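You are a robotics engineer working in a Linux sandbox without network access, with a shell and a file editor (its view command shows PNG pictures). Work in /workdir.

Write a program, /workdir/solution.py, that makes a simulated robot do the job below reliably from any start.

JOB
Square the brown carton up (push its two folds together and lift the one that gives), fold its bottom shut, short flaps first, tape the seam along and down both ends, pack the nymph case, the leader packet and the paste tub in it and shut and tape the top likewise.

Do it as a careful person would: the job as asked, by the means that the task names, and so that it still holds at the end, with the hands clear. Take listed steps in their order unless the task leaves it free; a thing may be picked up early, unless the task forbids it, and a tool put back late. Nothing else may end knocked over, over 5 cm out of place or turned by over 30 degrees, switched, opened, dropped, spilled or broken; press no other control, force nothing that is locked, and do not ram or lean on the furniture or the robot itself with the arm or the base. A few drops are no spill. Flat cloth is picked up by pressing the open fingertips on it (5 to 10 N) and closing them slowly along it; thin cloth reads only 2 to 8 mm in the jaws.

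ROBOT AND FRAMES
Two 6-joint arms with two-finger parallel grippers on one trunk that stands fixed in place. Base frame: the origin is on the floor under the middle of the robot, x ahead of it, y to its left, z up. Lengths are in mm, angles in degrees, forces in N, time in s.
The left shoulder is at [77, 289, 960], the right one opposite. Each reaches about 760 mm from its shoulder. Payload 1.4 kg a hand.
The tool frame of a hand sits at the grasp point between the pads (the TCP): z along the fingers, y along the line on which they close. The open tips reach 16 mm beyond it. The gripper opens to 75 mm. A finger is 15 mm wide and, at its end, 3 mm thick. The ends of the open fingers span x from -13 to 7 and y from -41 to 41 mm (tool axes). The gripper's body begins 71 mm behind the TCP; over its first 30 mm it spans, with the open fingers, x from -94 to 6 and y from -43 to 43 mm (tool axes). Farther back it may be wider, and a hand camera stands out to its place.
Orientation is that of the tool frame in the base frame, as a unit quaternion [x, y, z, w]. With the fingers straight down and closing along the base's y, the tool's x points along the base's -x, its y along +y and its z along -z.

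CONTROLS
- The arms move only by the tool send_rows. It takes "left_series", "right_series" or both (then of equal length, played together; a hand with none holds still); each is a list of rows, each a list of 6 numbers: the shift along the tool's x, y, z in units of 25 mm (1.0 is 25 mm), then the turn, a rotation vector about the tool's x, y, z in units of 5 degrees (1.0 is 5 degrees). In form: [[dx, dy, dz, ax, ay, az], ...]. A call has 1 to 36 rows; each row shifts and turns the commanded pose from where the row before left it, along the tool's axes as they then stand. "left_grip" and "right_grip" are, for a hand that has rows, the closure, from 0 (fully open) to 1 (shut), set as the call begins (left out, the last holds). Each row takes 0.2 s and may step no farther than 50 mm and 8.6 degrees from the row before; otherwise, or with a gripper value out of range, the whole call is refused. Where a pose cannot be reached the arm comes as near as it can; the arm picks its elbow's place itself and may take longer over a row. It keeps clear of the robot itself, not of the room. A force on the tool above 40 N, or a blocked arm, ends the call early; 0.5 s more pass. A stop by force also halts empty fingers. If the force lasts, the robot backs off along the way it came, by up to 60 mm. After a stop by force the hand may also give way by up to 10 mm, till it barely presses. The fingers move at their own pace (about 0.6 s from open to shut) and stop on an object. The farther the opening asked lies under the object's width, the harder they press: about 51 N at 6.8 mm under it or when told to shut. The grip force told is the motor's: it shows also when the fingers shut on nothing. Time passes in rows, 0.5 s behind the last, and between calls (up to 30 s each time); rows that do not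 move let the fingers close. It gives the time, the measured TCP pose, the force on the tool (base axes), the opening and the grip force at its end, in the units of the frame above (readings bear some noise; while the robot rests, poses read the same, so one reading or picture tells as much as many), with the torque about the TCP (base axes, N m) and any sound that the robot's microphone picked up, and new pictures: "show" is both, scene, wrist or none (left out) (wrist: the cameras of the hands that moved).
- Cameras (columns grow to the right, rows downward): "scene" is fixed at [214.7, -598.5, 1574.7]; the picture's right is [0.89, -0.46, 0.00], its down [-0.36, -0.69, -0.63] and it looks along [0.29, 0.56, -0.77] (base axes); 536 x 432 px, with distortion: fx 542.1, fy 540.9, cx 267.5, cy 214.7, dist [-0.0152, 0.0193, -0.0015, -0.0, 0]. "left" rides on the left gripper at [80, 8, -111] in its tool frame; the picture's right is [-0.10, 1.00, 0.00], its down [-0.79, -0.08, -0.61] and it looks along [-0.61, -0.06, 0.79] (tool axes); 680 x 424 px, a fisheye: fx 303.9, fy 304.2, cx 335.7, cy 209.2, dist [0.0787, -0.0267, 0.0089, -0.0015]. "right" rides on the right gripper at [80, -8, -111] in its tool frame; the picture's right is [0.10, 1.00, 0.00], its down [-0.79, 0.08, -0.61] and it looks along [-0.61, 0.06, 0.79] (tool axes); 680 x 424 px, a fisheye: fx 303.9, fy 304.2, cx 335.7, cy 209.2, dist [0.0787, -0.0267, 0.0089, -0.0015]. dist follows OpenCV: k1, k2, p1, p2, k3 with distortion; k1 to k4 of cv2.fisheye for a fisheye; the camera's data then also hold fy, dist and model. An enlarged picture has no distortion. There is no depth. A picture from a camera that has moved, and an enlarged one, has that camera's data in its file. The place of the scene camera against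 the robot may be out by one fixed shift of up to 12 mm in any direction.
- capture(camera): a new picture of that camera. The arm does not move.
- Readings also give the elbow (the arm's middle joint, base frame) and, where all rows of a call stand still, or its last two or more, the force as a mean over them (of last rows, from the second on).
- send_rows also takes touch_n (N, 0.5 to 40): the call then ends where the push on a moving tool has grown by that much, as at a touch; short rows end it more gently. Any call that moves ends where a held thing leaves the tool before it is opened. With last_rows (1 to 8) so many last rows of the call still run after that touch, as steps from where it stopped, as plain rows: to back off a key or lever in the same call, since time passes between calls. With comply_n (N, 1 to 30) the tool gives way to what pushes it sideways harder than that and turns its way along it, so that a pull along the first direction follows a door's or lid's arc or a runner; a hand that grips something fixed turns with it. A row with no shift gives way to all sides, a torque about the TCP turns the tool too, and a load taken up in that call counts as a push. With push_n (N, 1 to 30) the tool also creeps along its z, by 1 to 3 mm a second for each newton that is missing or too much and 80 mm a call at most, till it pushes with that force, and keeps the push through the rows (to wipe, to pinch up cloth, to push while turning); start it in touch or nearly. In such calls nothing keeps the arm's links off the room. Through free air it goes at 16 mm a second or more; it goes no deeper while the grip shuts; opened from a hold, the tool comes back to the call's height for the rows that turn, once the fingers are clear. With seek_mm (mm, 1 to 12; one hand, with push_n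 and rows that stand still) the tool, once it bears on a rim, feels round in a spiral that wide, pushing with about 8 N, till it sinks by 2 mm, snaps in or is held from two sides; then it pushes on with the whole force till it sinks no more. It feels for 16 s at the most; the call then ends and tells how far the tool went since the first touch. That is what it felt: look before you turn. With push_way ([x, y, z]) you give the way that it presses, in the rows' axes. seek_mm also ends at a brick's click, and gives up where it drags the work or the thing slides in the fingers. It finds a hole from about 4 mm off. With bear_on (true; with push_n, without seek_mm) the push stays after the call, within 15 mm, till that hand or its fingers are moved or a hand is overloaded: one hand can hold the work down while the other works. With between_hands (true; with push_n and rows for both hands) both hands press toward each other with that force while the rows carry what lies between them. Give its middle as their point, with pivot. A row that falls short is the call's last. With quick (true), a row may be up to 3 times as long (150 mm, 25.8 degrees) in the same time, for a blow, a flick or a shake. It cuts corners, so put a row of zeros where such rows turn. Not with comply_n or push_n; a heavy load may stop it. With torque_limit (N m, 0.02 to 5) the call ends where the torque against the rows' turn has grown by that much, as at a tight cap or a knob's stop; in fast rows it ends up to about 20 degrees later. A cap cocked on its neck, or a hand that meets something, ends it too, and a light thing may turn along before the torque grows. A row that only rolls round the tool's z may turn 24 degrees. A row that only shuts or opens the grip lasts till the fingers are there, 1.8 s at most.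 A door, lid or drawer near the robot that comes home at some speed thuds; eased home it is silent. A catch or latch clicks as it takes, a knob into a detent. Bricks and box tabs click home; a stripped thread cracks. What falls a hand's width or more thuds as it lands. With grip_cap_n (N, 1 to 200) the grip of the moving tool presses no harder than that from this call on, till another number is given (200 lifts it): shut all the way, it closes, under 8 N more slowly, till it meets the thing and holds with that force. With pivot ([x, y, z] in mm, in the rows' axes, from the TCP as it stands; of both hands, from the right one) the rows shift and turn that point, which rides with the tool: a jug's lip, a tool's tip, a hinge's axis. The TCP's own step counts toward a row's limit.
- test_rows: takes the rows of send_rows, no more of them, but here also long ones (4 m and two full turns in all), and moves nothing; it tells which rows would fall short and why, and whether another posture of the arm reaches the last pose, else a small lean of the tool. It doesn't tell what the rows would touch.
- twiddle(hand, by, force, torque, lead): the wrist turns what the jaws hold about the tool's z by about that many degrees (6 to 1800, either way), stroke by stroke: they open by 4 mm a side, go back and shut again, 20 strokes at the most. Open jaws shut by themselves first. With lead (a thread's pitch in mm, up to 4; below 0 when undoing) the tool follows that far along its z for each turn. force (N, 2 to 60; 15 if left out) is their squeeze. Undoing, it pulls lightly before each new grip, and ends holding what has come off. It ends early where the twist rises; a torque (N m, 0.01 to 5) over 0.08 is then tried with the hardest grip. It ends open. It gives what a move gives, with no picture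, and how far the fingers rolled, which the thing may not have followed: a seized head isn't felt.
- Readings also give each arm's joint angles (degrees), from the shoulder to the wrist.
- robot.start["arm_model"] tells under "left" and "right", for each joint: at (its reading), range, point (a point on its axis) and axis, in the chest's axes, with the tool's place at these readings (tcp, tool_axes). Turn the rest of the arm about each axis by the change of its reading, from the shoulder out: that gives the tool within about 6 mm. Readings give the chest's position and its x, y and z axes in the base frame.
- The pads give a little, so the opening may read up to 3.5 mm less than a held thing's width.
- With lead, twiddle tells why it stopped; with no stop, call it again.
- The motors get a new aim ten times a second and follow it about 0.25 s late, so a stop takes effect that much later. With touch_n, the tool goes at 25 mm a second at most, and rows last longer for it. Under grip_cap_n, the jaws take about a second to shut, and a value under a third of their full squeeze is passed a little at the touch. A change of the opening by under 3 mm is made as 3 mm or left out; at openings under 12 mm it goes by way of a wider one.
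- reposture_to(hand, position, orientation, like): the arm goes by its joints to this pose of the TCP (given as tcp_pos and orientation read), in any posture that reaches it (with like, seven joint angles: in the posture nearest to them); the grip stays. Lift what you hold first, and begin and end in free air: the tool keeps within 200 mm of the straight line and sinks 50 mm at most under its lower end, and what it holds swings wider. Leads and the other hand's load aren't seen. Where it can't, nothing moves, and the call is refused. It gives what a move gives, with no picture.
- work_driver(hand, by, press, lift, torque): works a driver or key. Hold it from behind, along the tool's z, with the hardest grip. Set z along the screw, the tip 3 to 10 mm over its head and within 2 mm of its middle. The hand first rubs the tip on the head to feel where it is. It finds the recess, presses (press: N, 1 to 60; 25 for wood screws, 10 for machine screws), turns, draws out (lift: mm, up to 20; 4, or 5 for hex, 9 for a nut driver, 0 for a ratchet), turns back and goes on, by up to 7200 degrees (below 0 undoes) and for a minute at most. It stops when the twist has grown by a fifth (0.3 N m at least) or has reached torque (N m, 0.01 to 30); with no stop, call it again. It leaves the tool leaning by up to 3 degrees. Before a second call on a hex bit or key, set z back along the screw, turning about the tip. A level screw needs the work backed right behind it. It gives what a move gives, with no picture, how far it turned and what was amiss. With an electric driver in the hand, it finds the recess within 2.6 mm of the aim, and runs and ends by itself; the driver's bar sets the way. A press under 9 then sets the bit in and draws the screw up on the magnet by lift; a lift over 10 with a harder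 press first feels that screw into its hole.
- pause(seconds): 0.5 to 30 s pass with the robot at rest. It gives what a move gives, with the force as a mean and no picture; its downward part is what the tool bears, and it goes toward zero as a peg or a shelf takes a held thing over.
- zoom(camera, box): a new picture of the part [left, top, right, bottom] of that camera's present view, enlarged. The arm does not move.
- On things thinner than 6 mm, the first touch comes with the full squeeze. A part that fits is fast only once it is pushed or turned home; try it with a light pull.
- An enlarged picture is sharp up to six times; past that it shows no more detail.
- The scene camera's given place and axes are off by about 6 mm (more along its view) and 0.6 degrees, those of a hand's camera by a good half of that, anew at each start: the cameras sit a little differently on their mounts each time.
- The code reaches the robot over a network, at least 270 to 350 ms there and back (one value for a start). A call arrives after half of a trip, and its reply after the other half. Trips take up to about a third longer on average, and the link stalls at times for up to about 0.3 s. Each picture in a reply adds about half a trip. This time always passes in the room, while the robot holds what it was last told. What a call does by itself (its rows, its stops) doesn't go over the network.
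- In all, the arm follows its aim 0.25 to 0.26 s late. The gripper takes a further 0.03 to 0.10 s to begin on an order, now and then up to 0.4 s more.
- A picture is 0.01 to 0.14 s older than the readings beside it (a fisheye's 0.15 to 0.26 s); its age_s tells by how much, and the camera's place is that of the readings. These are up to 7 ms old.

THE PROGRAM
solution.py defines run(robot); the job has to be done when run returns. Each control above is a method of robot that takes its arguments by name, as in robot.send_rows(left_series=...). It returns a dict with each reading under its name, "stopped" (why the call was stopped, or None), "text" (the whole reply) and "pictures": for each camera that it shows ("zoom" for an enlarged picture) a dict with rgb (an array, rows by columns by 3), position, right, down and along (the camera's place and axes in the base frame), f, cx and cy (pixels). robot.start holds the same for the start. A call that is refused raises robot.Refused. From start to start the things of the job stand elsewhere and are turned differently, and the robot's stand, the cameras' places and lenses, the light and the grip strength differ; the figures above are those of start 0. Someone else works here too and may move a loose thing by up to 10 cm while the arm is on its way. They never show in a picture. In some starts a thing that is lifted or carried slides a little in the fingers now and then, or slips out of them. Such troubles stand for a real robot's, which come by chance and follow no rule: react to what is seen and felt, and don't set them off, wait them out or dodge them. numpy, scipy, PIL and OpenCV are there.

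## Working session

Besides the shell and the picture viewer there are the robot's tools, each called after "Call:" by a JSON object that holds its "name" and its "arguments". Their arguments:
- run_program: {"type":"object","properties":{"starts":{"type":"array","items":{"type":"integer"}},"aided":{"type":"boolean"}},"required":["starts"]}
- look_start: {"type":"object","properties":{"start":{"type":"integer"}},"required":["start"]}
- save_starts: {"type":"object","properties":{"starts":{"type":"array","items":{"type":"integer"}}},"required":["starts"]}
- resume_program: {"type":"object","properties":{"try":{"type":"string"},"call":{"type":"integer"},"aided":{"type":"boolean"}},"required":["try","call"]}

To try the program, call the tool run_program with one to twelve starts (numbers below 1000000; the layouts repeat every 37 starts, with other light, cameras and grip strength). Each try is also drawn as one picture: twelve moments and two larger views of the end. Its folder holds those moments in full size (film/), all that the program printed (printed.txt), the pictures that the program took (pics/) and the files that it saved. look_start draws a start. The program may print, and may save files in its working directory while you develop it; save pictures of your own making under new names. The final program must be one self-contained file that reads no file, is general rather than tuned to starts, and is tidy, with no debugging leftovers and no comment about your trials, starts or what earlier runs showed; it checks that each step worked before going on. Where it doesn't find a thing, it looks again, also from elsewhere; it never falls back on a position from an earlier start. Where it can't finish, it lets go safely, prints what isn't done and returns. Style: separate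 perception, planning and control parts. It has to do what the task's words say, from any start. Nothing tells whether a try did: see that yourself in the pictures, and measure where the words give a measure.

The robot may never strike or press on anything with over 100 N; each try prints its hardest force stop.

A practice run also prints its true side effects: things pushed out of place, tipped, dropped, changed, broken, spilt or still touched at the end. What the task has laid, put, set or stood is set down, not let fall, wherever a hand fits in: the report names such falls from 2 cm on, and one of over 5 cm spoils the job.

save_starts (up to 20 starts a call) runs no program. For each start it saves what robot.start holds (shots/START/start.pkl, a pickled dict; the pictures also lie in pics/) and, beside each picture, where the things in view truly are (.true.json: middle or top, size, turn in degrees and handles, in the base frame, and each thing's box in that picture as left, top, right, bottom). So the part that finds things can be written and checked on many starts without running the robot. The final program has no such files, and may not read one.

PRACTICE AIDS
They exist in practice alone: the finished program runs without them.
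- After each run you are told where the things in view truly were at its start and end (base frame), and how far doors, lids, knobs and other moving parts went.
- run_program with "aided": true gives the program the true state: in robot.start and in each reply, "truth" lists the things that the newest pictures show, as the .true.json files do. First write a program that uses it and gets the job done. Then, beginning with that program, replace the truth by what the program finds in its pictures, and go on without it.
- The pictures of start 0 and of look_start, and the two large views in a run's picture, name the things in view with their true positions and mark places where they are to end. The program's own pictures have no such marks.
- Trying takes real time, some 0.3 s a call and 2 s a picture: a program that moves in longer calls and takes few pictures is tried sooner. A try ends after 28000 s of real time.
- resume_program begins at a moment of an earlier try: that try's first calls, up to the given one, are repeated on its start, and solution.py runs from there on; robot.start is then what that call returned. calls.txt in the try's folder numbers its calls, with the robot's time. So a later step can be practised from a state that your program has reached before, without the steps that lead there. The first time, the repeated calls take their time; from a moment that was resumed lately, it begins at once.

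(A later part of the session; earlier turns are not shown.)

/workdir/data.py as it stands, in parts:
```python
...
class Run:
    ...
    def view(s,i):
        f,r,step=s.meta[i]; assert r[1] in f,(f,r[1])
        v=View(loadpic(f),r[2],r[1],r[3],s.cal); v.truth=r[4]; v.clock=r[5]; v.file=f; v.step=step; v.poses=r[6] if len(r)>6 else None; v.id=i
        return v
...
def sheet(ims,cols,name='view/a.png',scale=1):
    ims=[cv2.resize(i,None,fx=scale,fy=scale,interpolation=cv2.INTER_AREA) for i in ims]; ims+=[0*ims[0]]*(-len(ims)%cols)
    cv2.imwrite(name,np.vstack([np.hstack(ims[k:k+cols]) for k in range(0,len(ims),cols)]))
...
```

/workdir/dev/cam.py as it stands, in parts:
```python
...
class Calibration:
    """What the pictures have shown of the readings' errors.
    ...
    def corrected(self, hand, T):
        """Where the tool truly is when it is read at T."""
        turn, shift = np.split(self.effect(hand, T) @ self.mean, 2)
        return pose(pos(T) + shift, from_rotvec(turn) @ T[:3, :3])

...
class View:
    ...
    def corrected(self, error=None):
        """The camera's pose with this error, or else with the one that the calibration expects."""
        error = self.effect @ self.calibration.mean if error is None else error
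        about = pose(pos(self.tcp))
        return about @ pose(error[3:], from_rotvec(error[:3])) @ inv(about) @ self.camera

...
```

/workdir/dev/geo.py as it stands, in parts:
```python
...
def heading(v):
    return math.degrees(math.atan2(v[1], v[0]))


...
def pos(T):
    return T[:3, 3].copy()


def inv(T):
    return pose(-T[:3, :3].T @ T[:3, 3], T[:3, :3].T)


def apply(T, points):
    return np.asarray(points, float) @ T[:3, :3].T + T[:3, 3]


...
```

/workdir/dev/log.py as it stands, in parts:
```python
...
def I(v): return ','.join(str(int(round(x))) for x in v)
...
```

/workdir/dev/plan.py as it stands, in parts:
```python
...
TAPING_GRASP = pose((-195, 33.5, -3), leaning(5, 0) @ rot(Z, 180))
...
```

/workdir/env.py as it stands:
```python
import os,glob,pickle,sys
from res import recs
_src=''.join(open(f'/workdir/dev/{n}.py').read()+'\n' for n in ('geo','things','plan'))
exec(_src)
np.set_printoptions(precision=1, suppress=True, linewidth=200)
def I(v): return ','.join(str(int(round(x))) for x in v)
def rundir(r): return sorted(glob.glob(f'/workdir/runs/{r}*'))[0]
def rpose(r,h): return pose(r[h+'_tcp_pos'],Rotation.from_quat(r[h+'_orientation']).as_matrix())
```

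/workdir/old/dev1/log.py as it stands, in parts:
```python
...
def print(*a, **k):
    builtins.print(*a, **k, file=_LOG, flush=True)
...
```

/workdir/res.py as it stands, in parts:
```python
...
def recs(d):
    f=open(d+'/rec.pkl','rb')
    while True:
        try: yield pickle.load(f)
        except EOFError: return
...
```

```bash
cd /workdir; cat dev/log.py dev/spy.py; cat pr.sh lg.sh ed.py; cat data.py | head -120; cat fv.py; ls
```

```text
import builtins, pickle
np.set_printoptions(precision=1, suppress=True, linewidth=200)
_LOG = open('log.txt', 'w'); _REC = open('rec.pkl', 'wb'); SEEN=[]; _N=[0]; FITS=[]; CONTRAST=[]
def log(*a): builtins.print(*a, file=_LOG, flush=True)
def I(v): return ','.join(str(int(round(x))) for x in v)
def dump(*a): pickle.dump(a,_REC); _REC.flush()
def trace(g, hands):
    import sys
    r = g.last; s = ''; f=sys._getframe(1)
    while f.f_locals.get('self') is g: f=f.f_back
    dump('move',dict(g.sent),{k:v for k,v in r.items() if k not in('pictures','text','truth')},f.f_code.co_name,f.f_lineno,dict(g.trim))
    for h in hands:
        P, A = g.pose(h), g.aim(h)
        s += f" {h[0]} {I(pos(P))} d{I(pos(P)-pos(A))} r{I(rotvec(P@inv(A)))} F{I(r[h+'_force'])} w{g.width(h):.0f} m{joints(h,g.sent[h])[1]:.0f}"
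    st = str(r['stopped'] or '')
    st = ('touch' if 'changed by as much' in st else '!STOP '+st[:110]) if st else ''
    extra = ['!'+l[:12]+l[-90:] for l in r['text'].split('\n') if any(k in l for k in ('fell short', 'falls short', 'out of reach'))]
    log(f"#{r['clock']:.0f} {f.f_code.co_name}{s} {st} {' '.join(extra)[:150]} {r.get('heard','')}")
def spy_view(g,hand,reply):
    T={t['name']:t for t in reply.get('truth',[])}; SEEN.append(T); _N[0]=g
    dump('view',hand,g.reading(hand),g.width(hand),T,g.last['clock'],{h:g.reading(h) for h in HANDS})
def merged(views):
    T={}
    for v in views: T.update(SEEN[v.id])
    return T
def record(fn,views,args,res):
    dump('call',fn,[v.id for v in views],args,tuple(res) if isinstance(res,tuple) else res)
    log('  >',fn,args[0] if fn=='find_item' else '',show(res)); return res
def show(r):
    if r is None: return 'None'
    if isinstance(r,tuple): return show(r[0])+f' sh{r[1]:.0f} S{I(r[2])} L{I(r[3])}'
    if r.shape==(4,4):
        k=0 if abs(r[2,0])<0.7 else 1
        return I(pos(r))+f' yaw{heading(r[:3,k]):.0f}'
    return I(r)
def true_flat(views):
    T=merged(views)
    if 'brown carton' in T:
        t=T['brown carton']; return placed(*t['centre'][:2],TABLE,t['yaw']+90)@pose((0,-70,0))
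    for n,y in (('brown carton back wall',-70),('brown carton left wall',100)):
        if n in T:
            t=T[n]; return placed(*t['centre'][:2],TABLE,heading(t['axis'])+180)@pose((0,-y,0))
def true_gun(views,guess):
    t=merged(views).get('red tape gun')
    if t is None and guess is not None:
        r=_N[0].robot.capture(camera='scene'); dump('skip'); t={t['name']:t for t in r.get('truth',[])}.get('red tape gun')
        if t is None: log('  gun not listed'); return guess
    return None if t is None else placed(*t['centre'],t['yaw'])@pose(-GUN_MIDDLE)
def true_item(views,name,guess):
    t=merged(views).get(name)
    if t is None: return None
    yaw=t['yaw']
    if guess is not None: yaw=heading(guess[:3,0])+(0 if name==TUB else wrap(yaw-heading(guess[:3,0]),180))
    return placed(*t['centre'],yaw)
def true_carton(views,guess):
    T={k.replace('brown carton','c'):v for k,v in merged(views).items()}
    ws=[k for k in ('c left wall','c right wall','c back wall') if k in T]
    if not ws: return None
    w=T[ws[0]]['now']; w=180-w if 'back' in ws[0] else w
    if w<45: return None
    loc={'c':(70*cos(w),72*sin(w),0),'c back wall':(-70*cos(w),-72*sin(w),0),'c left wall':(102,0,0),'c right wall':(-102,0,0)}
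    ks=[k for k in loc if k in T]
    if len(ks)<2: return None
    A=np.array([loc[k] for k in ks],float); B=np.array([T[k]['centre'] for k in ks])
    R=Rotation.align_vectors(np.vstack([B-B.mean(0),150*vec(*T[ws[0]]['axis'])]),np.vstack([A-A.mean(0),150*Z]))[0].as_matrix()
    K=pose(B.mean(0)-R@A.mean(0),R); e='bottom'; sh=90-w; names=('left','right')
    if K[:3,2]@guess.pose[:3,2]<0: K=K@pose(R=rot(Y,180)); e='top'; sh=-sh; names=names[::-1]
    f=lambda n,d: T.get(f'c {n} {e} flap',{'now':d})['now']
    tilt=np.linalg.norm(rotvec(rot(Z,-heading((K[:3,:3]@guess.pose[:3,:3].T)[:,0]))@K[:3,:3]@guess.pose[:3,:3].T))
    if tilt>3: log('  ! tilt',round(tilt))
    if tilt>25: return None
    return Carton(K,sh,tuple(f(n,d) for n,d in zip(names,guess.shorts)),tuple(f(n,d) for n,d in zip(('front','back'),guess.longs)),guess.legs)
def true_roller(view,carton,guess):
    g=_N[0]; t=SEEN[view.id].get('red tape gun')
    if t is None:
        r=g.robot.capture(camera='left'); dump('skip'); t={t['name']:t for t in r.get('truth',[])}.get('red tape gun')
    if t is None: return None
    U=g.pose('left')@inv(TAPING_GRASP)
    a=unit(apply(U,(-235.5,33.5,0))-apply(U,GUN_MIDDLE)); b=unit(vec(*t['handles'][0])-vec(*t['centre']))
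    R=from_rotvec(np.degrees(np.cross(a,b)))@U[:3,:3]
    log('   guess',I(guess))
    return apply(inv(carton.pose),vec(*t['centre'])-R@GUN_MIDDLE)
def snap(g,tag,cam='scene'):
    if 'truth' not in g.robot.start: return
    r=g.robot.capture(camera=cam); dump('skip'); T={t['name'].replace('brown carton','c'):t for t in r.get('truth',[])}
    f=lambda n: '%.0f'%T[n]['now'] if n in T else '-'
    log('  snap',tag,'w',f('c left wall'),f('c right wall'),*[e[0]+' '+'/'.join(f(f'c {n} {e} flap') for n in ('left','right','front','back')) for e in ('bottom','top')],*[I(T[k]['centre']) for k in ('c left wall','c right wall') if k in T])
import time as _time
def _fits(): return ' '.join(f'[{f.score:.0f} {f.share:.2f} {f.filled():.2f}]' for f in FITS)
def _rec(fn,views,args,res): dump('call',fn,[v.id for v in views],args,tuple(res) if isinstance(res,tuple) else res)
_find,_fit_carton,_follow,_tape_seen,_Ground=find,fit_carton,follow_carton,tape_seen,Ground
def find(views,name,guess=None):
    T=_find(views,name,guess); _rec('find',views,(name,guess),T); e=''
    t=merged(views).get('red tape gun' if name==GUN else name)
    tr=true_flat(views) if name==FLAT else None if t is None else placed(*t['centre'],t['yaw'])@pose(-MIDDLE[name])
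    if tr is not None and T is not None:
        d=apply(T,MIDDLE[name])-apply(tr,MIDDLE[name]); dy=0 if name==TUB else wrap(heading(T[:3,0])-heading(tr[:3,0]),180 if name in SIZE else 360)
        e=f'err {I(d[:2])} {dy:.0f}'+(' !BAD' if np.hypot(*d[:2])>15 or abs(dy)>8 else '')
    log('  > find',f'v{views[0].id}',name[:6],show(T)+('!' if T is None else ''),e,_fits()); return T
def _carton(fn,views,guess,K):
    _rec(fn,views,(tuple(guess),),K); e=''
    T=true_carton(views,guess)
    if T is not None and K is None: e='true '+show(T)
    elif T is not None:
        d=pos(K.pose)-pos(T.pose); dy=rotvec(K.pose@inv(T.pose)); df=K.params()[3:]-T.params()[3:]
        if min(T.longs)>75: df[1:3]=0
        e=f'err {I(d[:2])} {dy[2]:.0f} f{I(df)}'+(' !BAD' if np.hypot(*d[:2])>14 or abs(dy[2])>5 or np.abs(df).max()>12 else '')
    log('  >',fn,f'v{views[0].id}',show(K)+('!' if K is None else ''),e,_fits())
def fit_carton(views,guess):
    K=_fit_carton(views,guess); _carton('fit_carton',views,guess,K); return K
def follow_carton(view,guess):
    K,f=_follow(view,guess); _carton('follow',[view],guess,K); return K,f
def tape_seen(views,carton):
    CONTRAST[:]=[]; s=_tape_seen(views,carton)
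    if len(views)>2: _rec('tape_seen',views,(tuple(carton),),s); log('tape seen',np.round(s*100),[None if c is None else I(100*c) for c in CONTRAST])
    return s
class Ground(_Ground):
    def __init__(s,views,loose):
        super().__init__(views,loose); _rec('Ground',views,(loose,),None); log('tape ground',s.edge,s.back,I(views[0].calibration.mean[:7]),I(views[0].calibration.mean[13:20]))
def spy_roller(g,C,U,seen):
    fits=_fits(); dump('call','roller',[len(SEEN)-1],(C,U),seen); e=''
    t=SEEN[-1].get('red tape gun')
    if t is None and 'truth' in g.robot.start:
        r=g.robot.capture(camera='left'); dump('skip'); t={t['name']:t for t in r.get('truth',[])}.get('red tape gun')
    if t is not None:
        a=unit(apply(U,(-235.5,33.5,0))-apply(U,GUN_MIDDLE)); b=unit(vec(*t['handles'][0])-vec(*t['centre']))
        R=from_rotvec(np.degrees(np.cross(a,b)))@U[:3,:3]; e='true '+I(apply(inv(C),vec(*t['centre'])-R@GUN_MIDDLE))
    log('  > roller pred',I(apply(inv(C),pos(U))),'seen','-' if seen is None else I(apply(inv(C),seen)),e,fits)
#!/bin/bash
# short digest of a run
W=${W:-150} /workdir/lg.sh $1 | grep -E '^==|!|pinch|^tape|^folds|^drag|^aside|^stowed|Error|Stuck' | cut -c1-${W:-150}
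#!/bin/bash
d=$(ls -dt /workdir/runs/* | head -1); [ -n "$1" ] && d=$(ls -d /workdir/runs/$1* | head -1)
sed 's/STOP stopped in row/STOP row/; s/the force on the tool changed by as much as was asked.*/touch/; s/the force on the tool passed its limit//; s/\[ */[/g; s/  */ /g' $d/log.txt | cut -c1-${W:-220}
def sub(p,*pairs):
    s=open(p).read()
    for a,b in pairs:
        assert s.count(a)==1,(s.count(a),a)
        s=s.replace(a,b)
    open(p,'w').write(s)
import json,re
from env import *
SEEN=[]; FITS=[]; CONTRAST=[]
exec(open('/workdir/dev/cam.py').read())
def loadpic(f):
    p=json.load(open(f[:-4]+'.json')); p['rgb']=cv2.imread(f)[:,:,::-1].copy(); return p
class Run:
    def __init__(s,name):
        s.dir=rundir(name); s.name=s.dir.split('/')[-1]
        fs=sorted((f for f in glob.glob(s.dir+'/pics/*.png') if not os.path.basename(f).startswith('000')),key=lambda f:int(os.path.basename(f).split('_')[0]))
        s.cal=Calibration(); s.meta=[]; s.calls=[]; k=0; step=0
        for r in recs(s.dir):
            if r[0]=='view': s.meta.append((fs[k],r,step)); k+=1
            elif r[0]=='skip': k+=1
            elif r[0]=='state': step=r[1]['k']
            elif r[0]=='call': s.calls.append((*r[1:],step))
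    def view(s,i):
        f,r,step=s.meta[i]; assert r[1] in f,(f,r[1])
        v=View(loadpic(f),r[2],r[1],r[3],s.cal); v.truth=r[4]; v.clock=r[5]; v.file=f; v.step=step; v.poses=r[6] if len(r)>6 else None; v.id=i
        return v
def orthoview(v,x0,x1,y0,y1,z=TABLE,mm=2.0):
    xs=np.arange(x1,x0,-mm); ys=np.arange(y1,y0,-mm)
    G=np.stack(np.broadcast_arrays(xs[:,None],ys[None,:],z),-1).astype(float)
    uv=v.project(G,v.corrected()).astype(np.float32)
    return cv2.remap(v.rgb[:,:,::-1].copy(),uv[...,0],uv[...,1],cv2.INTER_LINEAR)
def grid(im,x1,y1,mm,step=100):
    for x in range(0,x1,step):
        r=int((x1-x)/mm); cv2.line(im,(0,r),(im.shape[1],r),(255,255,0),1) if 0 else None; cv2.putText(im,str(x),(2,r+4),0,0.35,(0,255,255),1)
        for y in range(-1000,y1,step):
            c=int((y1-y)/mm); cv2.circle(im,(c,r),1,(0,255,255),-1)
    for y in range(-1000,y1,step): cv2.putText(im,str(y),(int((y1-y)/mm)-10,10),0,0.35,(0,255,255),1)
    return im
import collections,time
for _n in ('shapes','fit','eyes'): exec(compile(open(f'/workdir/dev/{_n}.py').read(),_n+'.py','exec'))
def draw(fit,k,scale=1):
    v=fit.views[k]; im=np.clip(v.rgb[:,:,::-1]*1.15,0,255).astype(np.uint8); im=cv2.resize(im,None,fx=scale,fy=scale)
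    o=fit.outlines(4)[k]; faces=fit.shape(fit.params)[0]
    if len(o):
        p,n=o.image(faces,fit.camera(k)); s=o.support(faces,fit.camera(k))
        for q,a in zip(p,s): cv2.circle(im,tuple(np.rint((q+.5)*scale-.5).astype(int)),1,(0,255,0) if a>0 else (255,0,255),-1)
    return im
def sheet(ims,cols,name='view/a.png',scale=1):
    ims=[cv2.resize(i,None,fx=scale,fy=scale,interpolation=cv2.INTER_AREA) for i in ims]; ims+=[0*ims[0]]*(-len(ims)%cols)
    cv2.imwrite(name,np.vstack([np.hstack(ims[k:k+cols]) for k in range(0,len(ims),cols)]))
def truth_of(views,name):
    T={}
    for v in views: T.update(v.truth)
    if name==FLAT:
        if 'brown carton' in T: t=T['brown carton']; return placed(*t['centre'][:2],TABLE,t['yaw']+90)@pose((0,-70,0))
        for n,y in (('brown carton back wall',-70),('brown carton left wall',100)):
            if n in T: t=T[n]; return placed(*t['centre'][:2],TABLE,heading(t['axis'])+180)@pose((0,-y,0))
        return None
    t=T.get('red tape gun' if name==GUN else name)
    return None if t is None else placed(*t['centre'],t['yaw'])@pose(-MIDDLE[name])
# fv.py RUN view-id... : redo the fit of these calls and draw it
from data import *
R=Run(sys.argv[1]); ims=[]
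S=[r[1] for r in recs(R.dir) if r[0]=='state']
for a in sys.argv[2:]:
  for fn,ids,args,res,step in R.calls:
    if ids[0]==int(a) and fn in('fit_carton','follow','find'):
        s=[s for s in S if s['k']<=max(step,S[0]['k'])]
        if s and (step or S[0]['k']>1): R.cal.mean,R.cal.covariance=s[-1]['cal']
        vs=[R.view(i) for i in ids]
        K=fit_carton(vs,Carton(*args[0])) if fn=='fit_carton' else follow_carton(vs[0],Carton(*args[0]))[0] if fn=='follow' else find(vs,*args)
        f=FITS[0]; print(a,fn,K is not None,I(f.params),[f'{f.score:.0f} {f.share:.2f} {f.filled():.2f}' for f in FITS])
        ims+=[draw(f,k)[:330,60:620] for k in sorted({0,len(f.views)-1})]; break
sheet(ims,2)
__pycache__
a.py
an1.py
an2.py
an3.py
b.sh
bad.py
cal.pkl
clear.py
data.py
dev
dry.py
e1.py
ed.py
env.py
err.pkl
fv.py
hs.py
k1.py
k10.py
k11.py
k12.py
k13.py
k14.py
k15.py
k16.py
k17.py
k18.py
k19.py
k2.py
k20.py
k21.py
k22.py
k23.py
k3.py
k4.py
k5.py
k6.py
k7.py
k8.py
k9.py
kin_test.py
kin_test2.py
layouts.py
lg.sh
mk.sh
montage.py
old
ortho.py
pics
pr.sh
res.py
rp.py
runs
shots
sl.sh
solution.py
start0
t1.py
t10.py
t11.py
t12.py
t13.py
t2.py
t3.py
t4.py
t5.py
t6.py
t7.out
t7.py
t8.py
t9.out
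t9.py
t9s.py
tab.py
tab2.py
tol.py
tol2.py
tv.py
view
```

```bash
cd /workdir; cat rp.py; python3 rp.py 086_start37 590 650 2>&1 | tail -40
```

```text
# roller path from the record: rp.py RUN T0 T1
from data import *
d=rundir(sys.argv[1]); cal=Calibration(); C=None
for r in recs(d):
    if r[0]=='state': cal.mean=r[1]['cal'][0]
    if r[0]=='call' and r[1] in('fit_carton','follow') and r[4] is not None: C=r[4][0]
    if r[0]=='move' and float(sys.argv[2])<=r[2]['clock']<=float(sys.argv[3]) and r[3] in('to','tape','carry'):
        T=rpose(r[2],'left'); f=lambda T:I(pos(inv(C)@T@inv(TAPING_GRASP)))
        U=inv(C)@T@inv(TAPING_GRASP)
        print(round(r[2]['clock']),r[3],'sent',f(r[1]['left']),'read',f(T),'cal',f(cal.corrected('left',T)),'pitch',round(heading((-U[0,0],-U[2,0]))),'F',I(C[:3,:3].T@r[2]['left_force']),'q',I(r[2]['left_joint angles']),r[2].get('heard',''))
print(cal.mean[:13])
591 to sent -52,14,47 read -41,-5,73 cal -27,0,63 pitch 96 F -1,2,4 q 42,-7,0,123,-22,74,-7 rip
594 to sent -26,15,48 read -19,-4,72 cal -6,0,63 pitch 94 F -2,4,5 q 36,-5,0,122,-23,67,-5 rip
601 to sent 12,14,54 read 18,0,72 cal 28,1,62 pitch 86 F -2,2,3 q 25,0,0,116,-24,55,3 rip
605 to sent 54,15,51 read 49,2,68 cal 57,0,60 pitch 72 F -3,1,6 q 13,13,0,105,-26,42,17 rip, rip
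608 to sent 88,17,47 read 69,8,64 cal 76,3,58 pitch 59 F -3,1,6 q 6,25,0,93,-27,34,30 rip
612 to sent 115,17,41 read 82,14,60 cal 89,6,57 pitch 47 F -3,1,7 q 2,38,0,79,-24,29,41 rip
618 to sent 126,16,36 read 90,17,58 cal 97,8,56 pitch 37 F -4,1,6 q -1,47,0,69,-23,26,50 rip
620 to sent 133,16,36 read 96,17,58 cal 103,7,56 pitch 37 F -5,2,5 q -1,49,0,66,-22,26,50 
622 to sent 109,25,69 read 114,19,55 cal 121,8,54 pitch 35 F -5,2,-5 q -2,56,0,54,-15,24,51 
623 to sent 115,23,73 read 115,19,63 cal 122,8,61 pitch 35 F 3,-2,-4 q -2,57,0,50,-11,24,50 
624 to sent 121,21,73 read 119,17,61 cal 125,7,60 pitch 37 F -4,1,-6 q -2,57,0,50,-11,24,48 
626 to sent 129,20,44 read 123,18,36 cal 130,8,35 pitch 37 F 0,0,-3 q -2,59,0,50,-12,24,46 
628 to sent 83,31,60 read 102,23,33 cal 109,13,32 pitch 34 F 9,-2,-5 q -2,56,0,57,-14,24,48 
629 to sent 85,26,38 read 101,18,16 cal 108,8,14 pitch 36 F 8,-3,-5 q -1,56,0,60,-17,25,46 
630 to sent 84,24,24 read 102,16,1 cal 108,7,-1 pitch 38 F 8,-3,-5 q 0,56,0,63,-19,25,44 
632 to sent 77,23,28 read 100,15,5 cal 107,8,2 pitch 45 F 8,-2,-5 q 1,48,0,72,-21,27,38 
634 to sent 73,21,21 read 102,11,6 cal 109,5,2 pitch 55 F 8,-1,-2 q 3,39,0,82,-23,31,28 snap
636 to sent 147,10,16 read 139,9,8 cal 145,3,4 pitch 59 F -6,2,-5 q 2,42,0,75,-20,29,24 
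638 to sent 147,10,108 read 142,11,94 cal 148,8,88 pitch 74 F 1,0,-6 q 6,27,0,76,-6,34,10 
640 tape sent 147,10,108 read 142,12,94 cal 148,9,88 pitch 74 F 0,1,-5 q 6,27,0,76,-6,34,10 
647 carry sent 177,136,112 read 171,139,98 cal 160,135,97 pitch -4 F -5,1,-6 q -22,40,0,60,77,84,87 
[ 0.3 -0.2 -0.2  3.5  1.3 -1.6  5.   0.  -0.2  0.1 -1.8  2.4 -7.8]
```

```bash
cd /workdir; W=190 ./lg.sh 086_start37 | awk '/^#6[01][0-9]|^#6[2-3][0-9]|^#6[4-9][0-9]/{p=1} /^#70[0-9]/{p=0} p' | head -70; ls runs/086_start37 runs/086_start37/film
```

```text
#601 to l 463,13,1106 d15,9,9 r-1,-6,-1 F-3,0,4 w22 m54 rip
 > follow v48 455,12,846 yaw30 sh2 S98,98 L90,90 err 0,-2 -0 f-1,0,0,-1,0 [234 0.81 0.93]
 > roller pred 17,-6,60 seen - true 19,-2,59 [234 0.81 0.93]
#605 to l 528,59,1102 d14,5,9 r-1,-3,-1 F-3,0,6 w22 m41 rip, rip
 > follow v49 454,13,846 yaw30 sh1 S98,98 L90,90 err -1,-2 -0 f-1,0,0,-1,0 [404 0.90 0.91]
 > roller pred 45,-7,60 seen - true 50,-5,60 [404 0.90 0.91]
#608 to l 580,95,1088 d12,3,6 r-2,0,-1 F-3,-1,6 w22 m33 rip
 > follow v50 454,13,846 yaw30 sh2 S98,98 L90,90 err 0,-1 -1 f-1,0,0,-1,0 [373 0.87 0.94]
 > roller pred 62,-5,60 seen - true 67,-4,59 [373 0.87 0.94]
#612 to l 624,121,1066 d11,1,1 r-3,4,-1 F-4,-1,7 w22 m28 rip
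#614 steady r 456,-32,941 d3,1,9 r1,0,0 F4,2,0 w0 m17 
#616 steady r 457,-42,909 d3,6,18 r3,0,0 F-1,0,4 w0 m20 
 > follow v51 453,15,846 yaw30 sh2 S98,98 L90,90 err -1,0 -1 f-1,0,0,-1,0 [365 0.89 0.93]
 > roller pred 73,-3,60 seen 81,-1,61 true 81,-2,59 [202 0.71 0.70]
#618 to l 650,140,1045 d8,0,-1 r-3,6,-1 F-4,-1,6 w22 m25 rip
 > follow v52 453,15,846 yaw30 sh2 S98,98 L90,90 err -2,-1 -0 f-1,0,0,-1,0 [367 0.84 0.95]
 > roller pred 89,1,60 seen 92,2,61 true 91,2,58 [247 0.75 0.74]
#620 to l 657,142,1044 d7,-1,-2 r-3,6,-1 F-5,-1,5 w22 m25 
#622 to l 677,153,1036 d20,4,-13 r2,-4,1 F-6,-1,-5 w22 m21 
#623 to l 678,151,1044 d19,3,-14 r1,-2,0 F3,0,-4 w22 m21 
#624 to l 679,151,1046 d17,3,-16 r1,-2,0 F-4,-1,-6 w22 m22 
#626 to l 682,152,1022 d16,3,-13 r1,-1,0 F0,0,-3 w22 m22 
#628 to l 669,145,1011 d26,10,-21 r3,-6,2 F9,3,-5 w22 m20 
#629 to l 667,138,1000 d26,10,-19 r3,-4,2 F9,2,-5 w22 m21 
#630 to l 665,134,988 d27,10,-20 r3,-5,2 F8,2,-5 w22 m21 
#632 to l 646,126,1008 d27,12,-17 r3,-6,2 F8,2,-5 w22 m23 
#634 to l 622,110,1026 d31,13,-13 r3,-6,3 F8,3,-2 w22 m26 snap
tape riprip | rip | ripripripripriprip, ripripriprip | | snap 55
#636 to l 642,122,1034 d15,5,-15 r1,0,0 F-6,-1,-5 w22 m27 
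#638 to l 599,102,1131 d19,8,-22 r1,1,0 F0,0,-6 w22 m33 
#640 tape r 458,-45,990 d5,3,9 r1,-1,0 F-4,-1,-1 w0 m4 
#647 carry l 496,408,941 d3,8,-8 r2,0,-1 F-5,-1,-6 w22 m11 
#652 carry l 492,404,778 d-2,3,-5 r2,1,-1 F-1,0,-3 w22 m29 
#653 release l 491,401,757 d3,-5,3 r-2,-1,-1 F-2,1,6 w22 m29 
#654 release l 490,406,753 d3,-1,-1 r0,-1,-1 F0,1,2 w60 m29 
#656 release l 494,409,861 d6,2,-5 r0,-1,0 F0,-1,-1 w60 m27 
#662 watch l 375,171,1070 d6,17,-2 r0,-1,1 F3,0,1 w75 m12 r 365,-126,1072 d-4,-1,0 r1,0,-2 F2,1,2 w75 m10 
 > fit_carton v53 445,8,846 yaw37 sh3 S98,98 L90,90 err 2,-5 -0 f0,0,0,-1,0 [662 0.84 0.91]
#666 watch l 517,168,964 d3,15,-2 r1,-1,1 F-2,0,-2 w75 m11 
tape seen [100. 100. 0.] ['98,112', '98,109', '1,5']
#671 align l 356,117,982 d-1,14,-5 r1,-1,-2 F2,1,0 w0 m51 r 508,-106,996 d3,3,12 r0,-1,-1 F-5,0,-2 w0 m11 
#673 align l 373,96,874 d-1,14,-2 r0,0,-1 F1,1,2 w0 m47 r 493,-81,890 d3,6,15 r2,-1,0 F-1,-1,0 w0 m33 
#674 align l 375,83,874 d1,1,-2 r0,0,0 F-1,0,2 w0 m47 r 492,-85,877 d2,2,2 r0,0,0 F-2,-1,0 w0 m34 
#676 align l 384,68,874 d0,0,-2 r0,0,0 F-3,2,2 w0 m50 r 480,-74,871 d1,-2,-4 r0,0,0 F5,0,0 w0 m38 
#679 align l 404,89,877 d-4,9,-13 r4,2,2 F-6,8,0 w0 m54 r 463,-61,870 d12,-14,-13 r-4,-3,-1 F6,-7,0 w0 m41 
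#680 align l 390,83,877 d-10,7,-14 r3,3,0 F-1,5,-1 w0 m52 r 469,-58,874 d17,-12,-10 r-4,-4,-2 F0,-5,0 w0 m39 
#683 align l 378,135,993 d8,0,-3 r0,-1,1 F-1,-1,-1 w0 m40 r 494,-105,993 d4,0,-2 r0,-1,-1 F-5,0,-2 w0 m20 
#688 watch l 369,166,1075 d7,3,3 r-1,-1,1 F-1,0,-1 w75 m12 r 359,-121,1060 d-2,-4,-12 r0,0,-1 F2,2,2 w75 m13 
 > fit_carton v56 451,17,846 yaw26 sh3 S98,98 L90,90 err 2,-5 -0 f1,0,0,-1,0 [715 0.91 0.92]
#692 watch l 409,352,954 d1,-7,3 r0,0,-1 F-1,1,2 w75 m37 
 > find v58 tape g 523,207,759 yaw-71 err 2,1 -0 [810 0.97 0.85]
#697 hold_longs l 339,230,1104 d8,4,0 r0,-1,1 F0,-1,-2 w75 m7 r 471,61,986 d0,-8,-7 r-1,-1,0 F-2,-2,0 w0 m27 
#698 hold_longs r 471,62,968 d0,-7,-5 r-1,0,0 F0,0,2 w0 m27 
#699 hold_longs r 472,69,971 d1,1,-1 r0,-1,0 F-3,-2,0 w0 m26 
runs/086_start37:
calls.txt
film
film.png
log.txt
pics
printed.txt
rec.pkl
solution.py

runs/086_start37/film:
00_0s.png
01_42s.png
02_69s.png
03_106s.png
04_153s.png
05_233s.png
06_284s.png
07_399s.png
08_559s.png
09_729s.png
10_809s.png
11_903s.png
```

```bash
cd /workdir; cat tv.py; for r in 086_start40 086_start54 086_start55 086_start59 086_start71 085_start10; do echo $r; W=170 ./lg.sh $r | grep -E '^tape (rip|seen|\|)|^tape  ' ; done; python3 rp.py 086_start40 0 0 | tail -1; W=190 ./lg.sh 086_start40 | grep -n -m1 '^tape rip'
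```

```text
from data import *
R=Run(sys.argv[1]); ims=[]
for c in [c for c in R.calls if c[0]=='tape_seen'][:int(sys.argv[2])]:
    for i in c[1][-2:]: ims.append(np.clip(R.view(i).rgb[:300,100:580,::-1]*1.2,0,255).astype(np.uint8))
sheet(ims,2)
086_start40
tape riprip | rip | ripripripriprip, ripripripripriprip | ripriprip | snap 55
tape seen [100. 100. 100.] ['105,122', '82,93', '77,106']
tape riprip | rip | ripripripripripripripriprip, rip | ripriprip | snap, ripsnap 55
tape seen [100. 100. 100.] ['96,115', '87,95', '55,59']
086_start54
tape rip | rip | ripripripriprip, ripripripripriprip | ripriprip | snap 55
tape seen [100. 100. 100.] ['111,123', '87,94', '40,45']
tape riprip | rip | ripripripriprip, ripripriprip | ripriprip, snap, rip | snap 55
tape seen [100. 100. 100.] ['112,123', '86,99', '81,86']
086_start55
tape rip | rip | ripripripriprip, ripriprip, ripriprip | ripriprip | snap 55
tape seen [100. 100. 100.] ['96,110', '95,107', '55,59']
tape riprip | rip | ripripripripriprip, ripripriprip | ripriprip | snap, ripsnap 55
tape seen [100. 100. 100.] ['109,121', '97,110', '64,87']
086_start59
tape riprip | rip | ripripripriprip, riprip, ripriprip | rip | snap 55
tape seen [100. 100. 100.] ['97,108', '80,106', '77,86']
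086_start71
085_start10
tape rip | | ripripripripriprip, ripriprip | riprip | snap 55
tape seen [100. 100. 100.] ['109,112', '81,94', '48,51']
tape riprip | rip | ripripripriprip, ripripripriprip | ripriprip | snap, ripsnap 55
tape seen [100. 100. 100.] ['101,111', '87,100', '77,86']
[ 0.   1.3 -0.1  3.7 -0.5 -0.9 -2.2 -0.1  0.2  0.3 -0.4  1.  -3.5]
300:tape riprip | rip | ripripripriprip, ripripripripriprip | ripriprip | snap 55
```

```bash
cd /workdir; cat > v1.py <<'E'
from data import *
R=Run(sys.argv[1]); ims=[R.view(int(a)).rgb[:,:,::-1].copy() for a in sys.argv[2:]]
sheet([np.clip(i*1.15,0,255).astype(np.uint8) for i in ims],2)
E
python3 v1.py 086_start37 51 52 53 55
```

```text
(no output)
```

View /workdir/view/a.png

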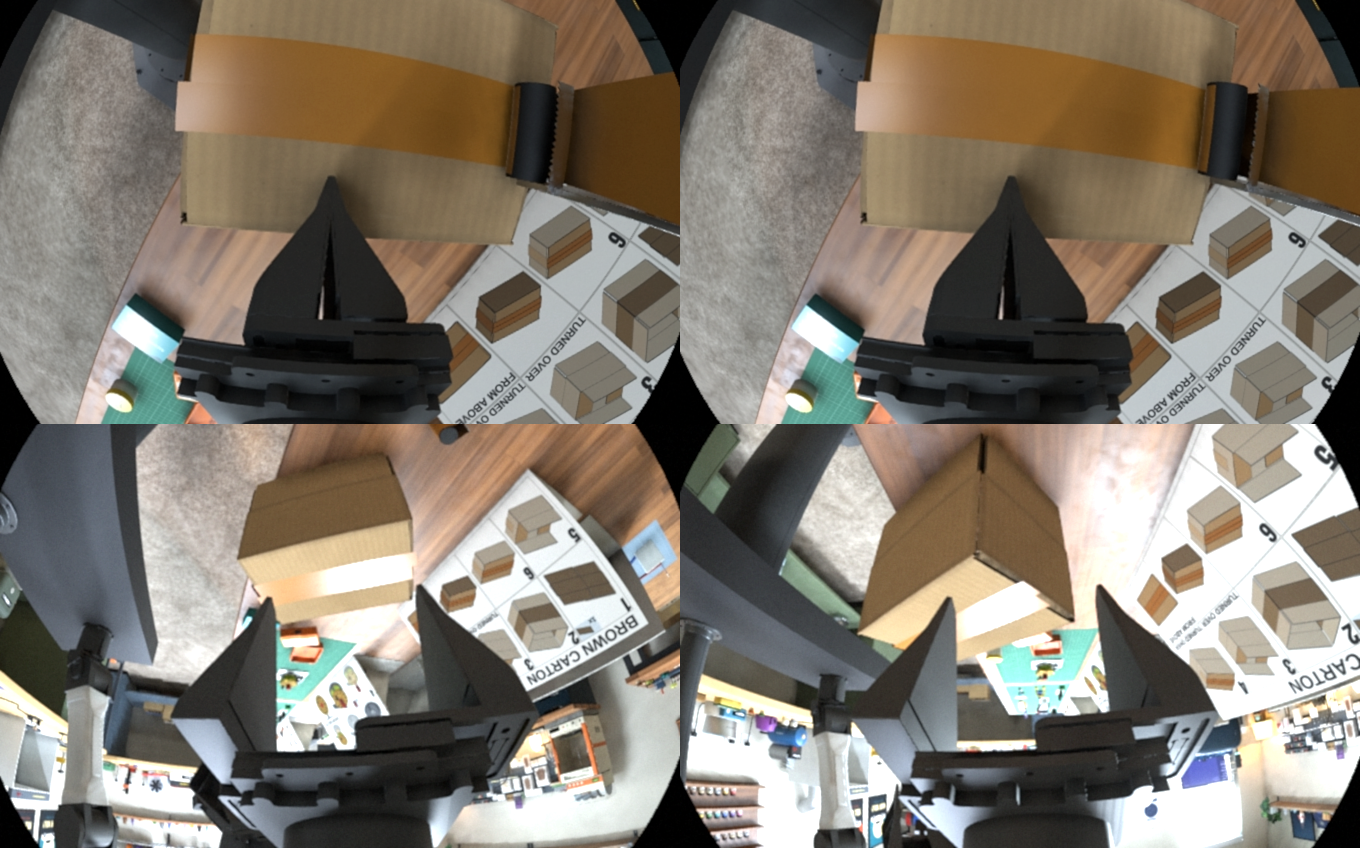

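```bash
cd /workdir; cat > rq.py <<'E'
# last moves of each tape pass, in the frame of the carton as the roller sighting shifted it
from data import *
for run in sys.argv[1:]:
  d=rundir(run); cal=Calibration(); C=None; rows=[]; off=np.zeros(3); T=None
  for r in recs(d):
    if r[0]=='state': cal.mean=r[1]['cal'][0]
    if r[0]=='call' and r[1] in('fit_carton','follow') and r[4] is not None: C=r[4][0]
    if r[0]=='call' and r[1]=='roller' and r[4] is not None:
        off=apply(inv(C),r[4])-pos(inv(C)@cal.corrected('left',T)@inv(TAPING_GRASP))
    if r[0]=='move':
        T=rpose(r[2],'left')
        if r[3]=='to':
            U=inv(C)@cal.corrected('left',T)@inv(TAPING_GRASP); V=inv(C)@T@inv(TAPING_GRASP)
            rows.append((pos(U)+off,round(heading((-U[0,0],-U[2,0]))),round(heading((-V[0,0],-V[2,0]))),I(U[:3,2]*57),I(C[:3,:3].T@r[2]['left_force']),r[2].get('heard','')))
        if r[3]=='tape' and len(rows)>12:
            print(run)
            for p,*x in rows[:-2]:
                if p[0]>84: print('  ',I(p),*x)
            rows=[]
E
python3 rq.py 086_start37 086_start40 086_start59 086_start54
```

```text
086_start37
   89,2,61 36 37 -2,57,0 -4,1,6 rip
   97,1,61 36 37 -2,57,0 -5,2,5 
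   115,2,58 34 35 -1,57,1 -5,2,-5 
   116,3,66 34 35 -1,57,1 3,-2,-4 
   119,2,65 35 37 -1,57,1 -4,1,-6 
   124,3,40 36 37 -1,57,2 0,0,-3 
   103,8,37 33 34 0,57,3 9,-2,-5 
   102,3,19 35 36 0,57,3 8,-3,-5 
   102,1,4 37 38 0,57,3 8,-3,-5 
   101,2,7 44 45 0,57,2 8,-2,-5 
   103,0,7 54 55 -1,57,2 8,-1,-2 snap
086_start37
086_start40
   85,2,61 34 38 0,57,2 -3,1,5 rip
   102,-2,60 35 38 0,57,2 -3,2,5 rip
   120,0,61 32 36 0,57,2 -3,1,-4 
   117,2,41 31 35 0,57,3 0,0,-3 
   124,1,36 33 37 1,57,3 -1,1,-6 
   111,2,38 33 36 1,57,3 10,-1,-5 rip
   111,1,22 34 38 1,57,3 5,0,-2 rip
   111,0,6 34 38 1,57,3 4,2,-2 rip
   111,-1,4 42 45 1,57,2 7,-1,-5 
   113,-1,5 52 55 0,57,2 9,-1,-2 snap
086_start40
   96,-5,60 35 37 -1,57,1 -3,0,6 
   111,-2,67 31 34 0,57,1 -3,2,-4 
   114,0,70 31 34 0,57,2 0,1,-6 
   120,2,67 33 36 0,57,2 0,0,-5 
   124,1,40 34 37 0,57,2 -1,1,-2 
   113,2,37 34 37 0,57,2 8,-1,-5 rip
   112,0,24 35 38 0,57,2 4,0,-2 rip
   112,-1,7 35 38 0,57,2 5,1,-2 rip
   113,-1,5 42 45 0,57,2 6,-1,-5 snap, rip
   115,0,4 53 55 0,57,1 7,-2,-5 snap
086_start59
   89,11,61 37 36 -2,57,-2 -2,0,7 
   99,7,61 37 37 -1,57,-2 -3,1,5 rip
   100,10,63 31 31 0,57,-1 -3,1,0 
   119,8,53 38 37 1,57,-1 -1,1,-5 
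   127,3,61 39 39 1,57,-1 -3,2,-4 
   126,3,35 38 37 1,57,0 0,0,-2 
   108,2,33 36 36 1,57,0 7,-1,-5 
   106,0,23 37 37 1,57,0 5,-1,-4 rip
   105,0,9 39 38 1,57,0 4,1,-3 
   105,-4,6 45 44 1,57,0 6,-2,-6 
   108,-5,7 56 55 0,57,-1 7,1,-4 snap
086_start54
   91,1,60 36 37 0,57,-1 -4,1,4 rip
   115,1,55 34 35 0,57,0 -3,2,-3 
   119,1,62 34 36 0,57,0 -2,0,-6 
   122,3,39 35 36 0,57,1 0,1,-3 
   126,1,35 37 38 0,57,0 -3,2,-5 
   110,4,36 35 36 0,57,1 8,-2,-6 rip
   108,3,24 36 37 1,57,1 4,0,-2 rip
   108,2,8 36 38 1,57,1 4,0,-3 rip
   107,0,6 44 45 1,57,0 7,-1,-4 
   108,-2,6 54 55 1,57,0 7,-1,-3 snap
086_start54
   97,-3,60 37 38 -1,57,-1 -3,0,4 rip
   111,2,56 33 34 -1,57,0 -1,1,-4 
   115,3,62 34 35 0,57,0 -1,-1,-6 
   122,1,64 36 37 0,57,0 2,-1,-6 
   124,2,40 36 37 0,57,1 -1,-1,-2 
   112,3,36 36 37 0,57,1 7,-1,-5 rip
   112,1,23 36 37 0,57,1 4,2,-3 rip
   111,1,6 37 38 0,57,1 4,0,-1 rip, snap, rip
   112,-1,5 44 45 0,57,0 8,0,-5 
   114,-2,7 54 55 -1,57,0 8,-1,-5 snap
```

```bash
cd /workdir; cat > ry.py <<'E'
from data import *
for run in sys.argv[1:]:
  C=None; last=None
  for r in recs(rundir(run)):
    if r[0]=='call' and r[1]=='roller': last='r'; continue
    if r[0]=='call' and r[1] in('fit_carton','follow') and r[4] is not None:
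        if r[1]=='fit_carton' and last=='r':
            D=inv(C)@r[4][0]; print(run,'spot',I(pos(C)),'moved',I(pos(D)[:2]),'yaw',round(heading(D[:3,0]),1))
        C=r[4][0]; last=None
E
python3 ry.py 085_start10 086_start37 086_start40 086_start54 086_start55 086_start59; cat clear.py; W=190 ./lg.sh 086_start37 | awk '/^#7[0-9][0-9]/{p=1} p' | grep -E '!|Stuck|Error|retreat|roller|tape' | cut -c1-200 | head -50
```

```text
085_start10 spot 378,43,846 moved 0,-7 yaw 1.0
085_start10 spot 379,42,778 moved 2,-6 yaw -0.1
086_start37 spot 453,15,846 moved -10,-2 yaw 7.1
086_start37 spot 453,23,846 moved -1,-7 yaw 0.2
086_start40 spot 357,80,846 moved -2,-10 yaw 0.8
086_start40 spot 355,76,778 moved 2,-9 yaw -0.3
086_start54 spot 359,52,846 moved -4,-6 yaw 3.5
086_start54 spot 354,51,778 moved 2,-7 yaw -0.2
086_start55 spot 384,45,846 moved -4,-3 yaw 3.1
086_start55 spot 387,43,778 moved 2,-5 yaw -0.2
086_start59 spot 408,28,846 moved -6,-3 yaw 5.8
"""offline clearance model"""
import sys; sys.path.insert(0,'/workdir/dev')
from geo import *
np.set_printoptions(precision=1, suppress=True, linewidth=200)
def boxpts(lo,hi,d=12):
    ax=[np.linspace(a,b,max(2,int((b-a)/d)+1)) for a,b in zip(lo,hi)]
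    G=np.stack(np.meshgrid(*ax,indexing='ij'),-1).reshape(-1,3)
    on=((G==lo)|(G==hi)).any(1); return G[on]
def handpts(opening=0,tips=True):
    P=[]
    for z,x0,th in [(16,-10,3),(6,-18,5),(-4,-27,8),(-14,-38,11),(-24,-50,14),(-34,-64,17),(-44,-78,19),(-52,-94,20),(-60,-94,22),(-70,-94,22)]:
        if not tips and z>-10: continue
        for x in np.linspace(x0,6,max(2,int((6-x0)/12)+1)):
            for s in (-1,1): P+= [(x,s*(opening/2+th),z,0),(x,s*opening/2,z,0)]
    P+=[(*p,0) for p in boxpts(vec(-94,-43,-101),vec(6,43,-71),15)]
    P+=[(-44,0,z,32) for z in (-115,-135,-155)]+[(-44,0,-170,42)]
    P+=[(x,0,-113,6) for x in range(-10,80,10)]+[(82,0,-113,16)]
    return np.array(P,float)
def armpts(hand,T,opening=0,tips=True):
    H=handpts(opening,tips); q,m=joints(hand,T); pts=forward(hand,q)[1]
    A=[np.c_[apply(T,H[:,:3]),H[:,3]]]
    for a,b,r in ((pts[0],pts[1],38),(pts[1],pts[2],36),(pts[2],pts[3],42)):
        n=int(np.linalg.norm(b-a)/25)+1
        A.append(np.c_[np.linspace(a,b,n),np.full(n,r)])
    return np.vstack(A)
def boxdist(P,B,half):
    q=np.abs(apply(inv(B),P[:,:3]))-half
    return (np.linalg.norm(np.maximum(q,0),axis=1)+np.minimum(q.max(1),0)-P[:,3]).min()
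def pp(A,B):
    return (np.linalg.norm(A[:,None,:3]-B[None,:,:3],axis=2)-A[:,None,3]-B[None,:,3]).min()
def panels(C,short=0,long=0,lower=True):
    """C: centre of the walls, x along seam, z toward the working end"""
    out={}
    for s in (-1,1):
        out['end%d'%s]=(C@pose((s*102,0,0)),vec(2,70,42))
        out['side%d'%s]=(C@pose((0,s*72,0)),vec(100,2,46))
        out['short%d'%s]=(C@pose((s*102,0,42),rot(Y,-s*short))@pose((0,0,35)),vec(2,68,35))
        out['long%d'%s]=(C@pose((0,s*72,46),rot(X,s*long))@pose((0,0,35)),vec(98,2,35))
    return out
def gunpts():
    P=[(u,33.5,w,11) for u in range(-285,-175,12) for w in (-8,4)]
    P+=[(-107.5+48*cos(a),60+48*sin(a),w,6) for a in range(0,360,15) for w in (-20,0,20)]
    P+=[(0,0,w,12) for w in (-17,0,17)]+[(u,20,-27,3) for u in range(-170,0,15)]
    return np.array(P,float)
def tf(T,P): return np.c_[apply(T,P[:,:3]),P[:,3]]
def aimR(az,lean,xaz):
    """fingers lean by `lean` from straight down toward azimuth az; camera side toward azimuth xaz"""
    return rot(rot(Z,az)@-Y,lean)@rot(Z,xaz-180)@DOWN

def leanR(lx,ly,xaz): return from_rotvec(vec(ly,-lx,0))@rot(Z,xaz-180)@DOWN
def gunT(s,z,al):
    u=-(cos(al)*X+sin(al)*Z); v=-sin(al)*X+cos(al)*Z
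    return pose((s,0,z),np.column_stack([u,v,np.cross(u,v)]))
def gunG(lam,gu=-195): return pose((gu,33.5,-3),rot(Y,-lam)@DOWN@rot(Z,180))
def tipflap(C,out,half,hz,a,r,along,R):
    side=np.cross(Z,out)
    p=out*(half-r*sin(a)+8.5*cos(a))+Z*(hz+r*cos(a)+8.5*sin(a))+side*along
    return C@tip_at(p,R)
def sidedist(P,B,half,sgn):
    """signed distance of points from a thin panel (normal = thinnest axis), counting the wrong side as negative"""
    q=apply(inv(B),P[:,:3]); k=int(np.argmin(half)); o=[i for i in range(3) if i!=k]
    e=np.linalg.norm(np.maximum(np.abs(q[:,o])-half[o],0),axis=1); d=sgn*q[:,k]-half[k]
    return (np.where(d>0,np.hypot(d,e),np.where(e>0,e,np.maximum(d,-(half[2]-q[:,2]))))-P[:,3]).min()
 > find v61 tape g 517,205,759 yaw-71 err -3,-1 -0 [1075 0.96 0.94]
#731 tape l 312,69,1166 d12,16,-13 r2,1,-2 F1,0,-3 w22 m48 
 > roller pred -66,16,101 seen - true -70,17,86 [401 0.76 0.98]
 > roller pred -77,-1,80 seen -83,-1,68 true -81,-1,67 [235 0.74 0.80]
 > roller pred -96,13,60 seen -97,17,60 true -93,16,59 [230 0.92 0.83]
 > roller pred -61,6,60 seen -57,17,59 true -55,18,60 [176 0.70 0.74]
 > roller pred -35,4,60 seen -38,16,59 true -35,17,61 [153 0.68 0.79]
 > roller pred -22,-3,60 seen - true -21,14,61 [24 0.35 0.93]
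 > roller pred 14,-9,60 seen - true 17,14,61 [298 0.81 0.99]
 > roller pred 44,-7,60 seen - true 49,18,61 [334 0.86 0.99]
 > roller pred 58,-6,60 seen - true 66,19,61 [339 0.86 0.97]
 > roller pred 72,-5,60 seen - true 82,21,61 [89 0.53 0.77]
 > roller pred 89,-3,60 seen - true 100,22,60 [78 0.48 0.76]
#792 retreat l 716,140,1040 d17,2,-10 r1,-3,0 F-2,0,-4 w22 m-2 !left hand ous far as the arm can: row 3 (row 3: the arm is stretched; short by 4.0 mm and 0.0 degrees) 
#795 retreat l 724,140,1016 d18,9,-5 r1,-1,1 F-13,-1,-8 w22 m3 !STOP row 6 (left hand): at 40 N (the readings are from after the !left hand ou far as the arm can: row 6 (row 6: the arm is st
#813 tape_seam r 455,-40,1017 d3,3,17 r5,1,0 F-4,-1,-2 w0 m8 
tape seen [100. 100. 0.] ['82,88', '99,109', '3,9']
 > find v76 tape g 546,215,759 yaw-64 err 3,4 -1 [814 0.97 0.85]
 > find v79 tape g 541,208,759 yaw-64 err -3,-4 -1 [1014 0.97 0.94]
#867 tape l 304,58,1154 d1,10,-26 r2,2,-1 F1,-1,-3 w22 m46 
 > roller pred -72,19,91 seen - true -75,25,84 [392 0.72 0.98]
 > roller pred -76,-3,81 seen -82,1,74 true -79,5,73 [226 0.93 0.83]
 > roller pred -96,13,60 seen -98,18,61 true -94,18,59 [248 0.92 0.85]
 > roller pred -60,6,60 seen -61,17,60 true -57,20,60 [204 0.67 0.73]
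 > roller pred -37,6,60 seen -39,17,60 true -36,18,61 [178 0.67 0.84]
#899 to l 418,-56,1093 d13,10,3 r0,-5,1 F-4,2,4 w22 m58 !left hand ou arm can: row 2 (row 2: the arm would meet the other arm; short by 7.0 mm and 0.0 degrees) 
#900 retreat l 418,-56,1093 d13,10,3 r0,-5,1 F-2,2,4 w22 m58 !left hand ou arm can: row 1 (row 1: the arm would meet the other arm; short by 4.0 mm and 0.0 degrees) 
#901 retreat l 418,-55,1094 d13,11,3 r1,-4,1 F-1,0,-2 w22 m58 !left hand ou arm can: row 1 (row 1: the arm would meet the other arm; short by 5.0 mm and 0.0 degrees) 
#902 carry l 422,-50,1094 d14,12,6 r0,-4,1 F-2,1,2 w22 m58 !left hand ou arm can: row 1 (row 1: the arm would meet the other arm; short by 9.0 mm and 3.0 degrees) 
!! File "solution.py", line 1984, in put_down
 raise Stuck('the tape gun was stopped')
<run_path>.Stuck: the tape gun was stopped
#903 carry l 422,-50,1094 d14,12,6 r0,-4,1 F-1,2,1 w22 m58 !left hand ouarm can: row 1 (row 1: the arm would meet the other arm; short by 19.0 mm and 5.0 degrees) 
```

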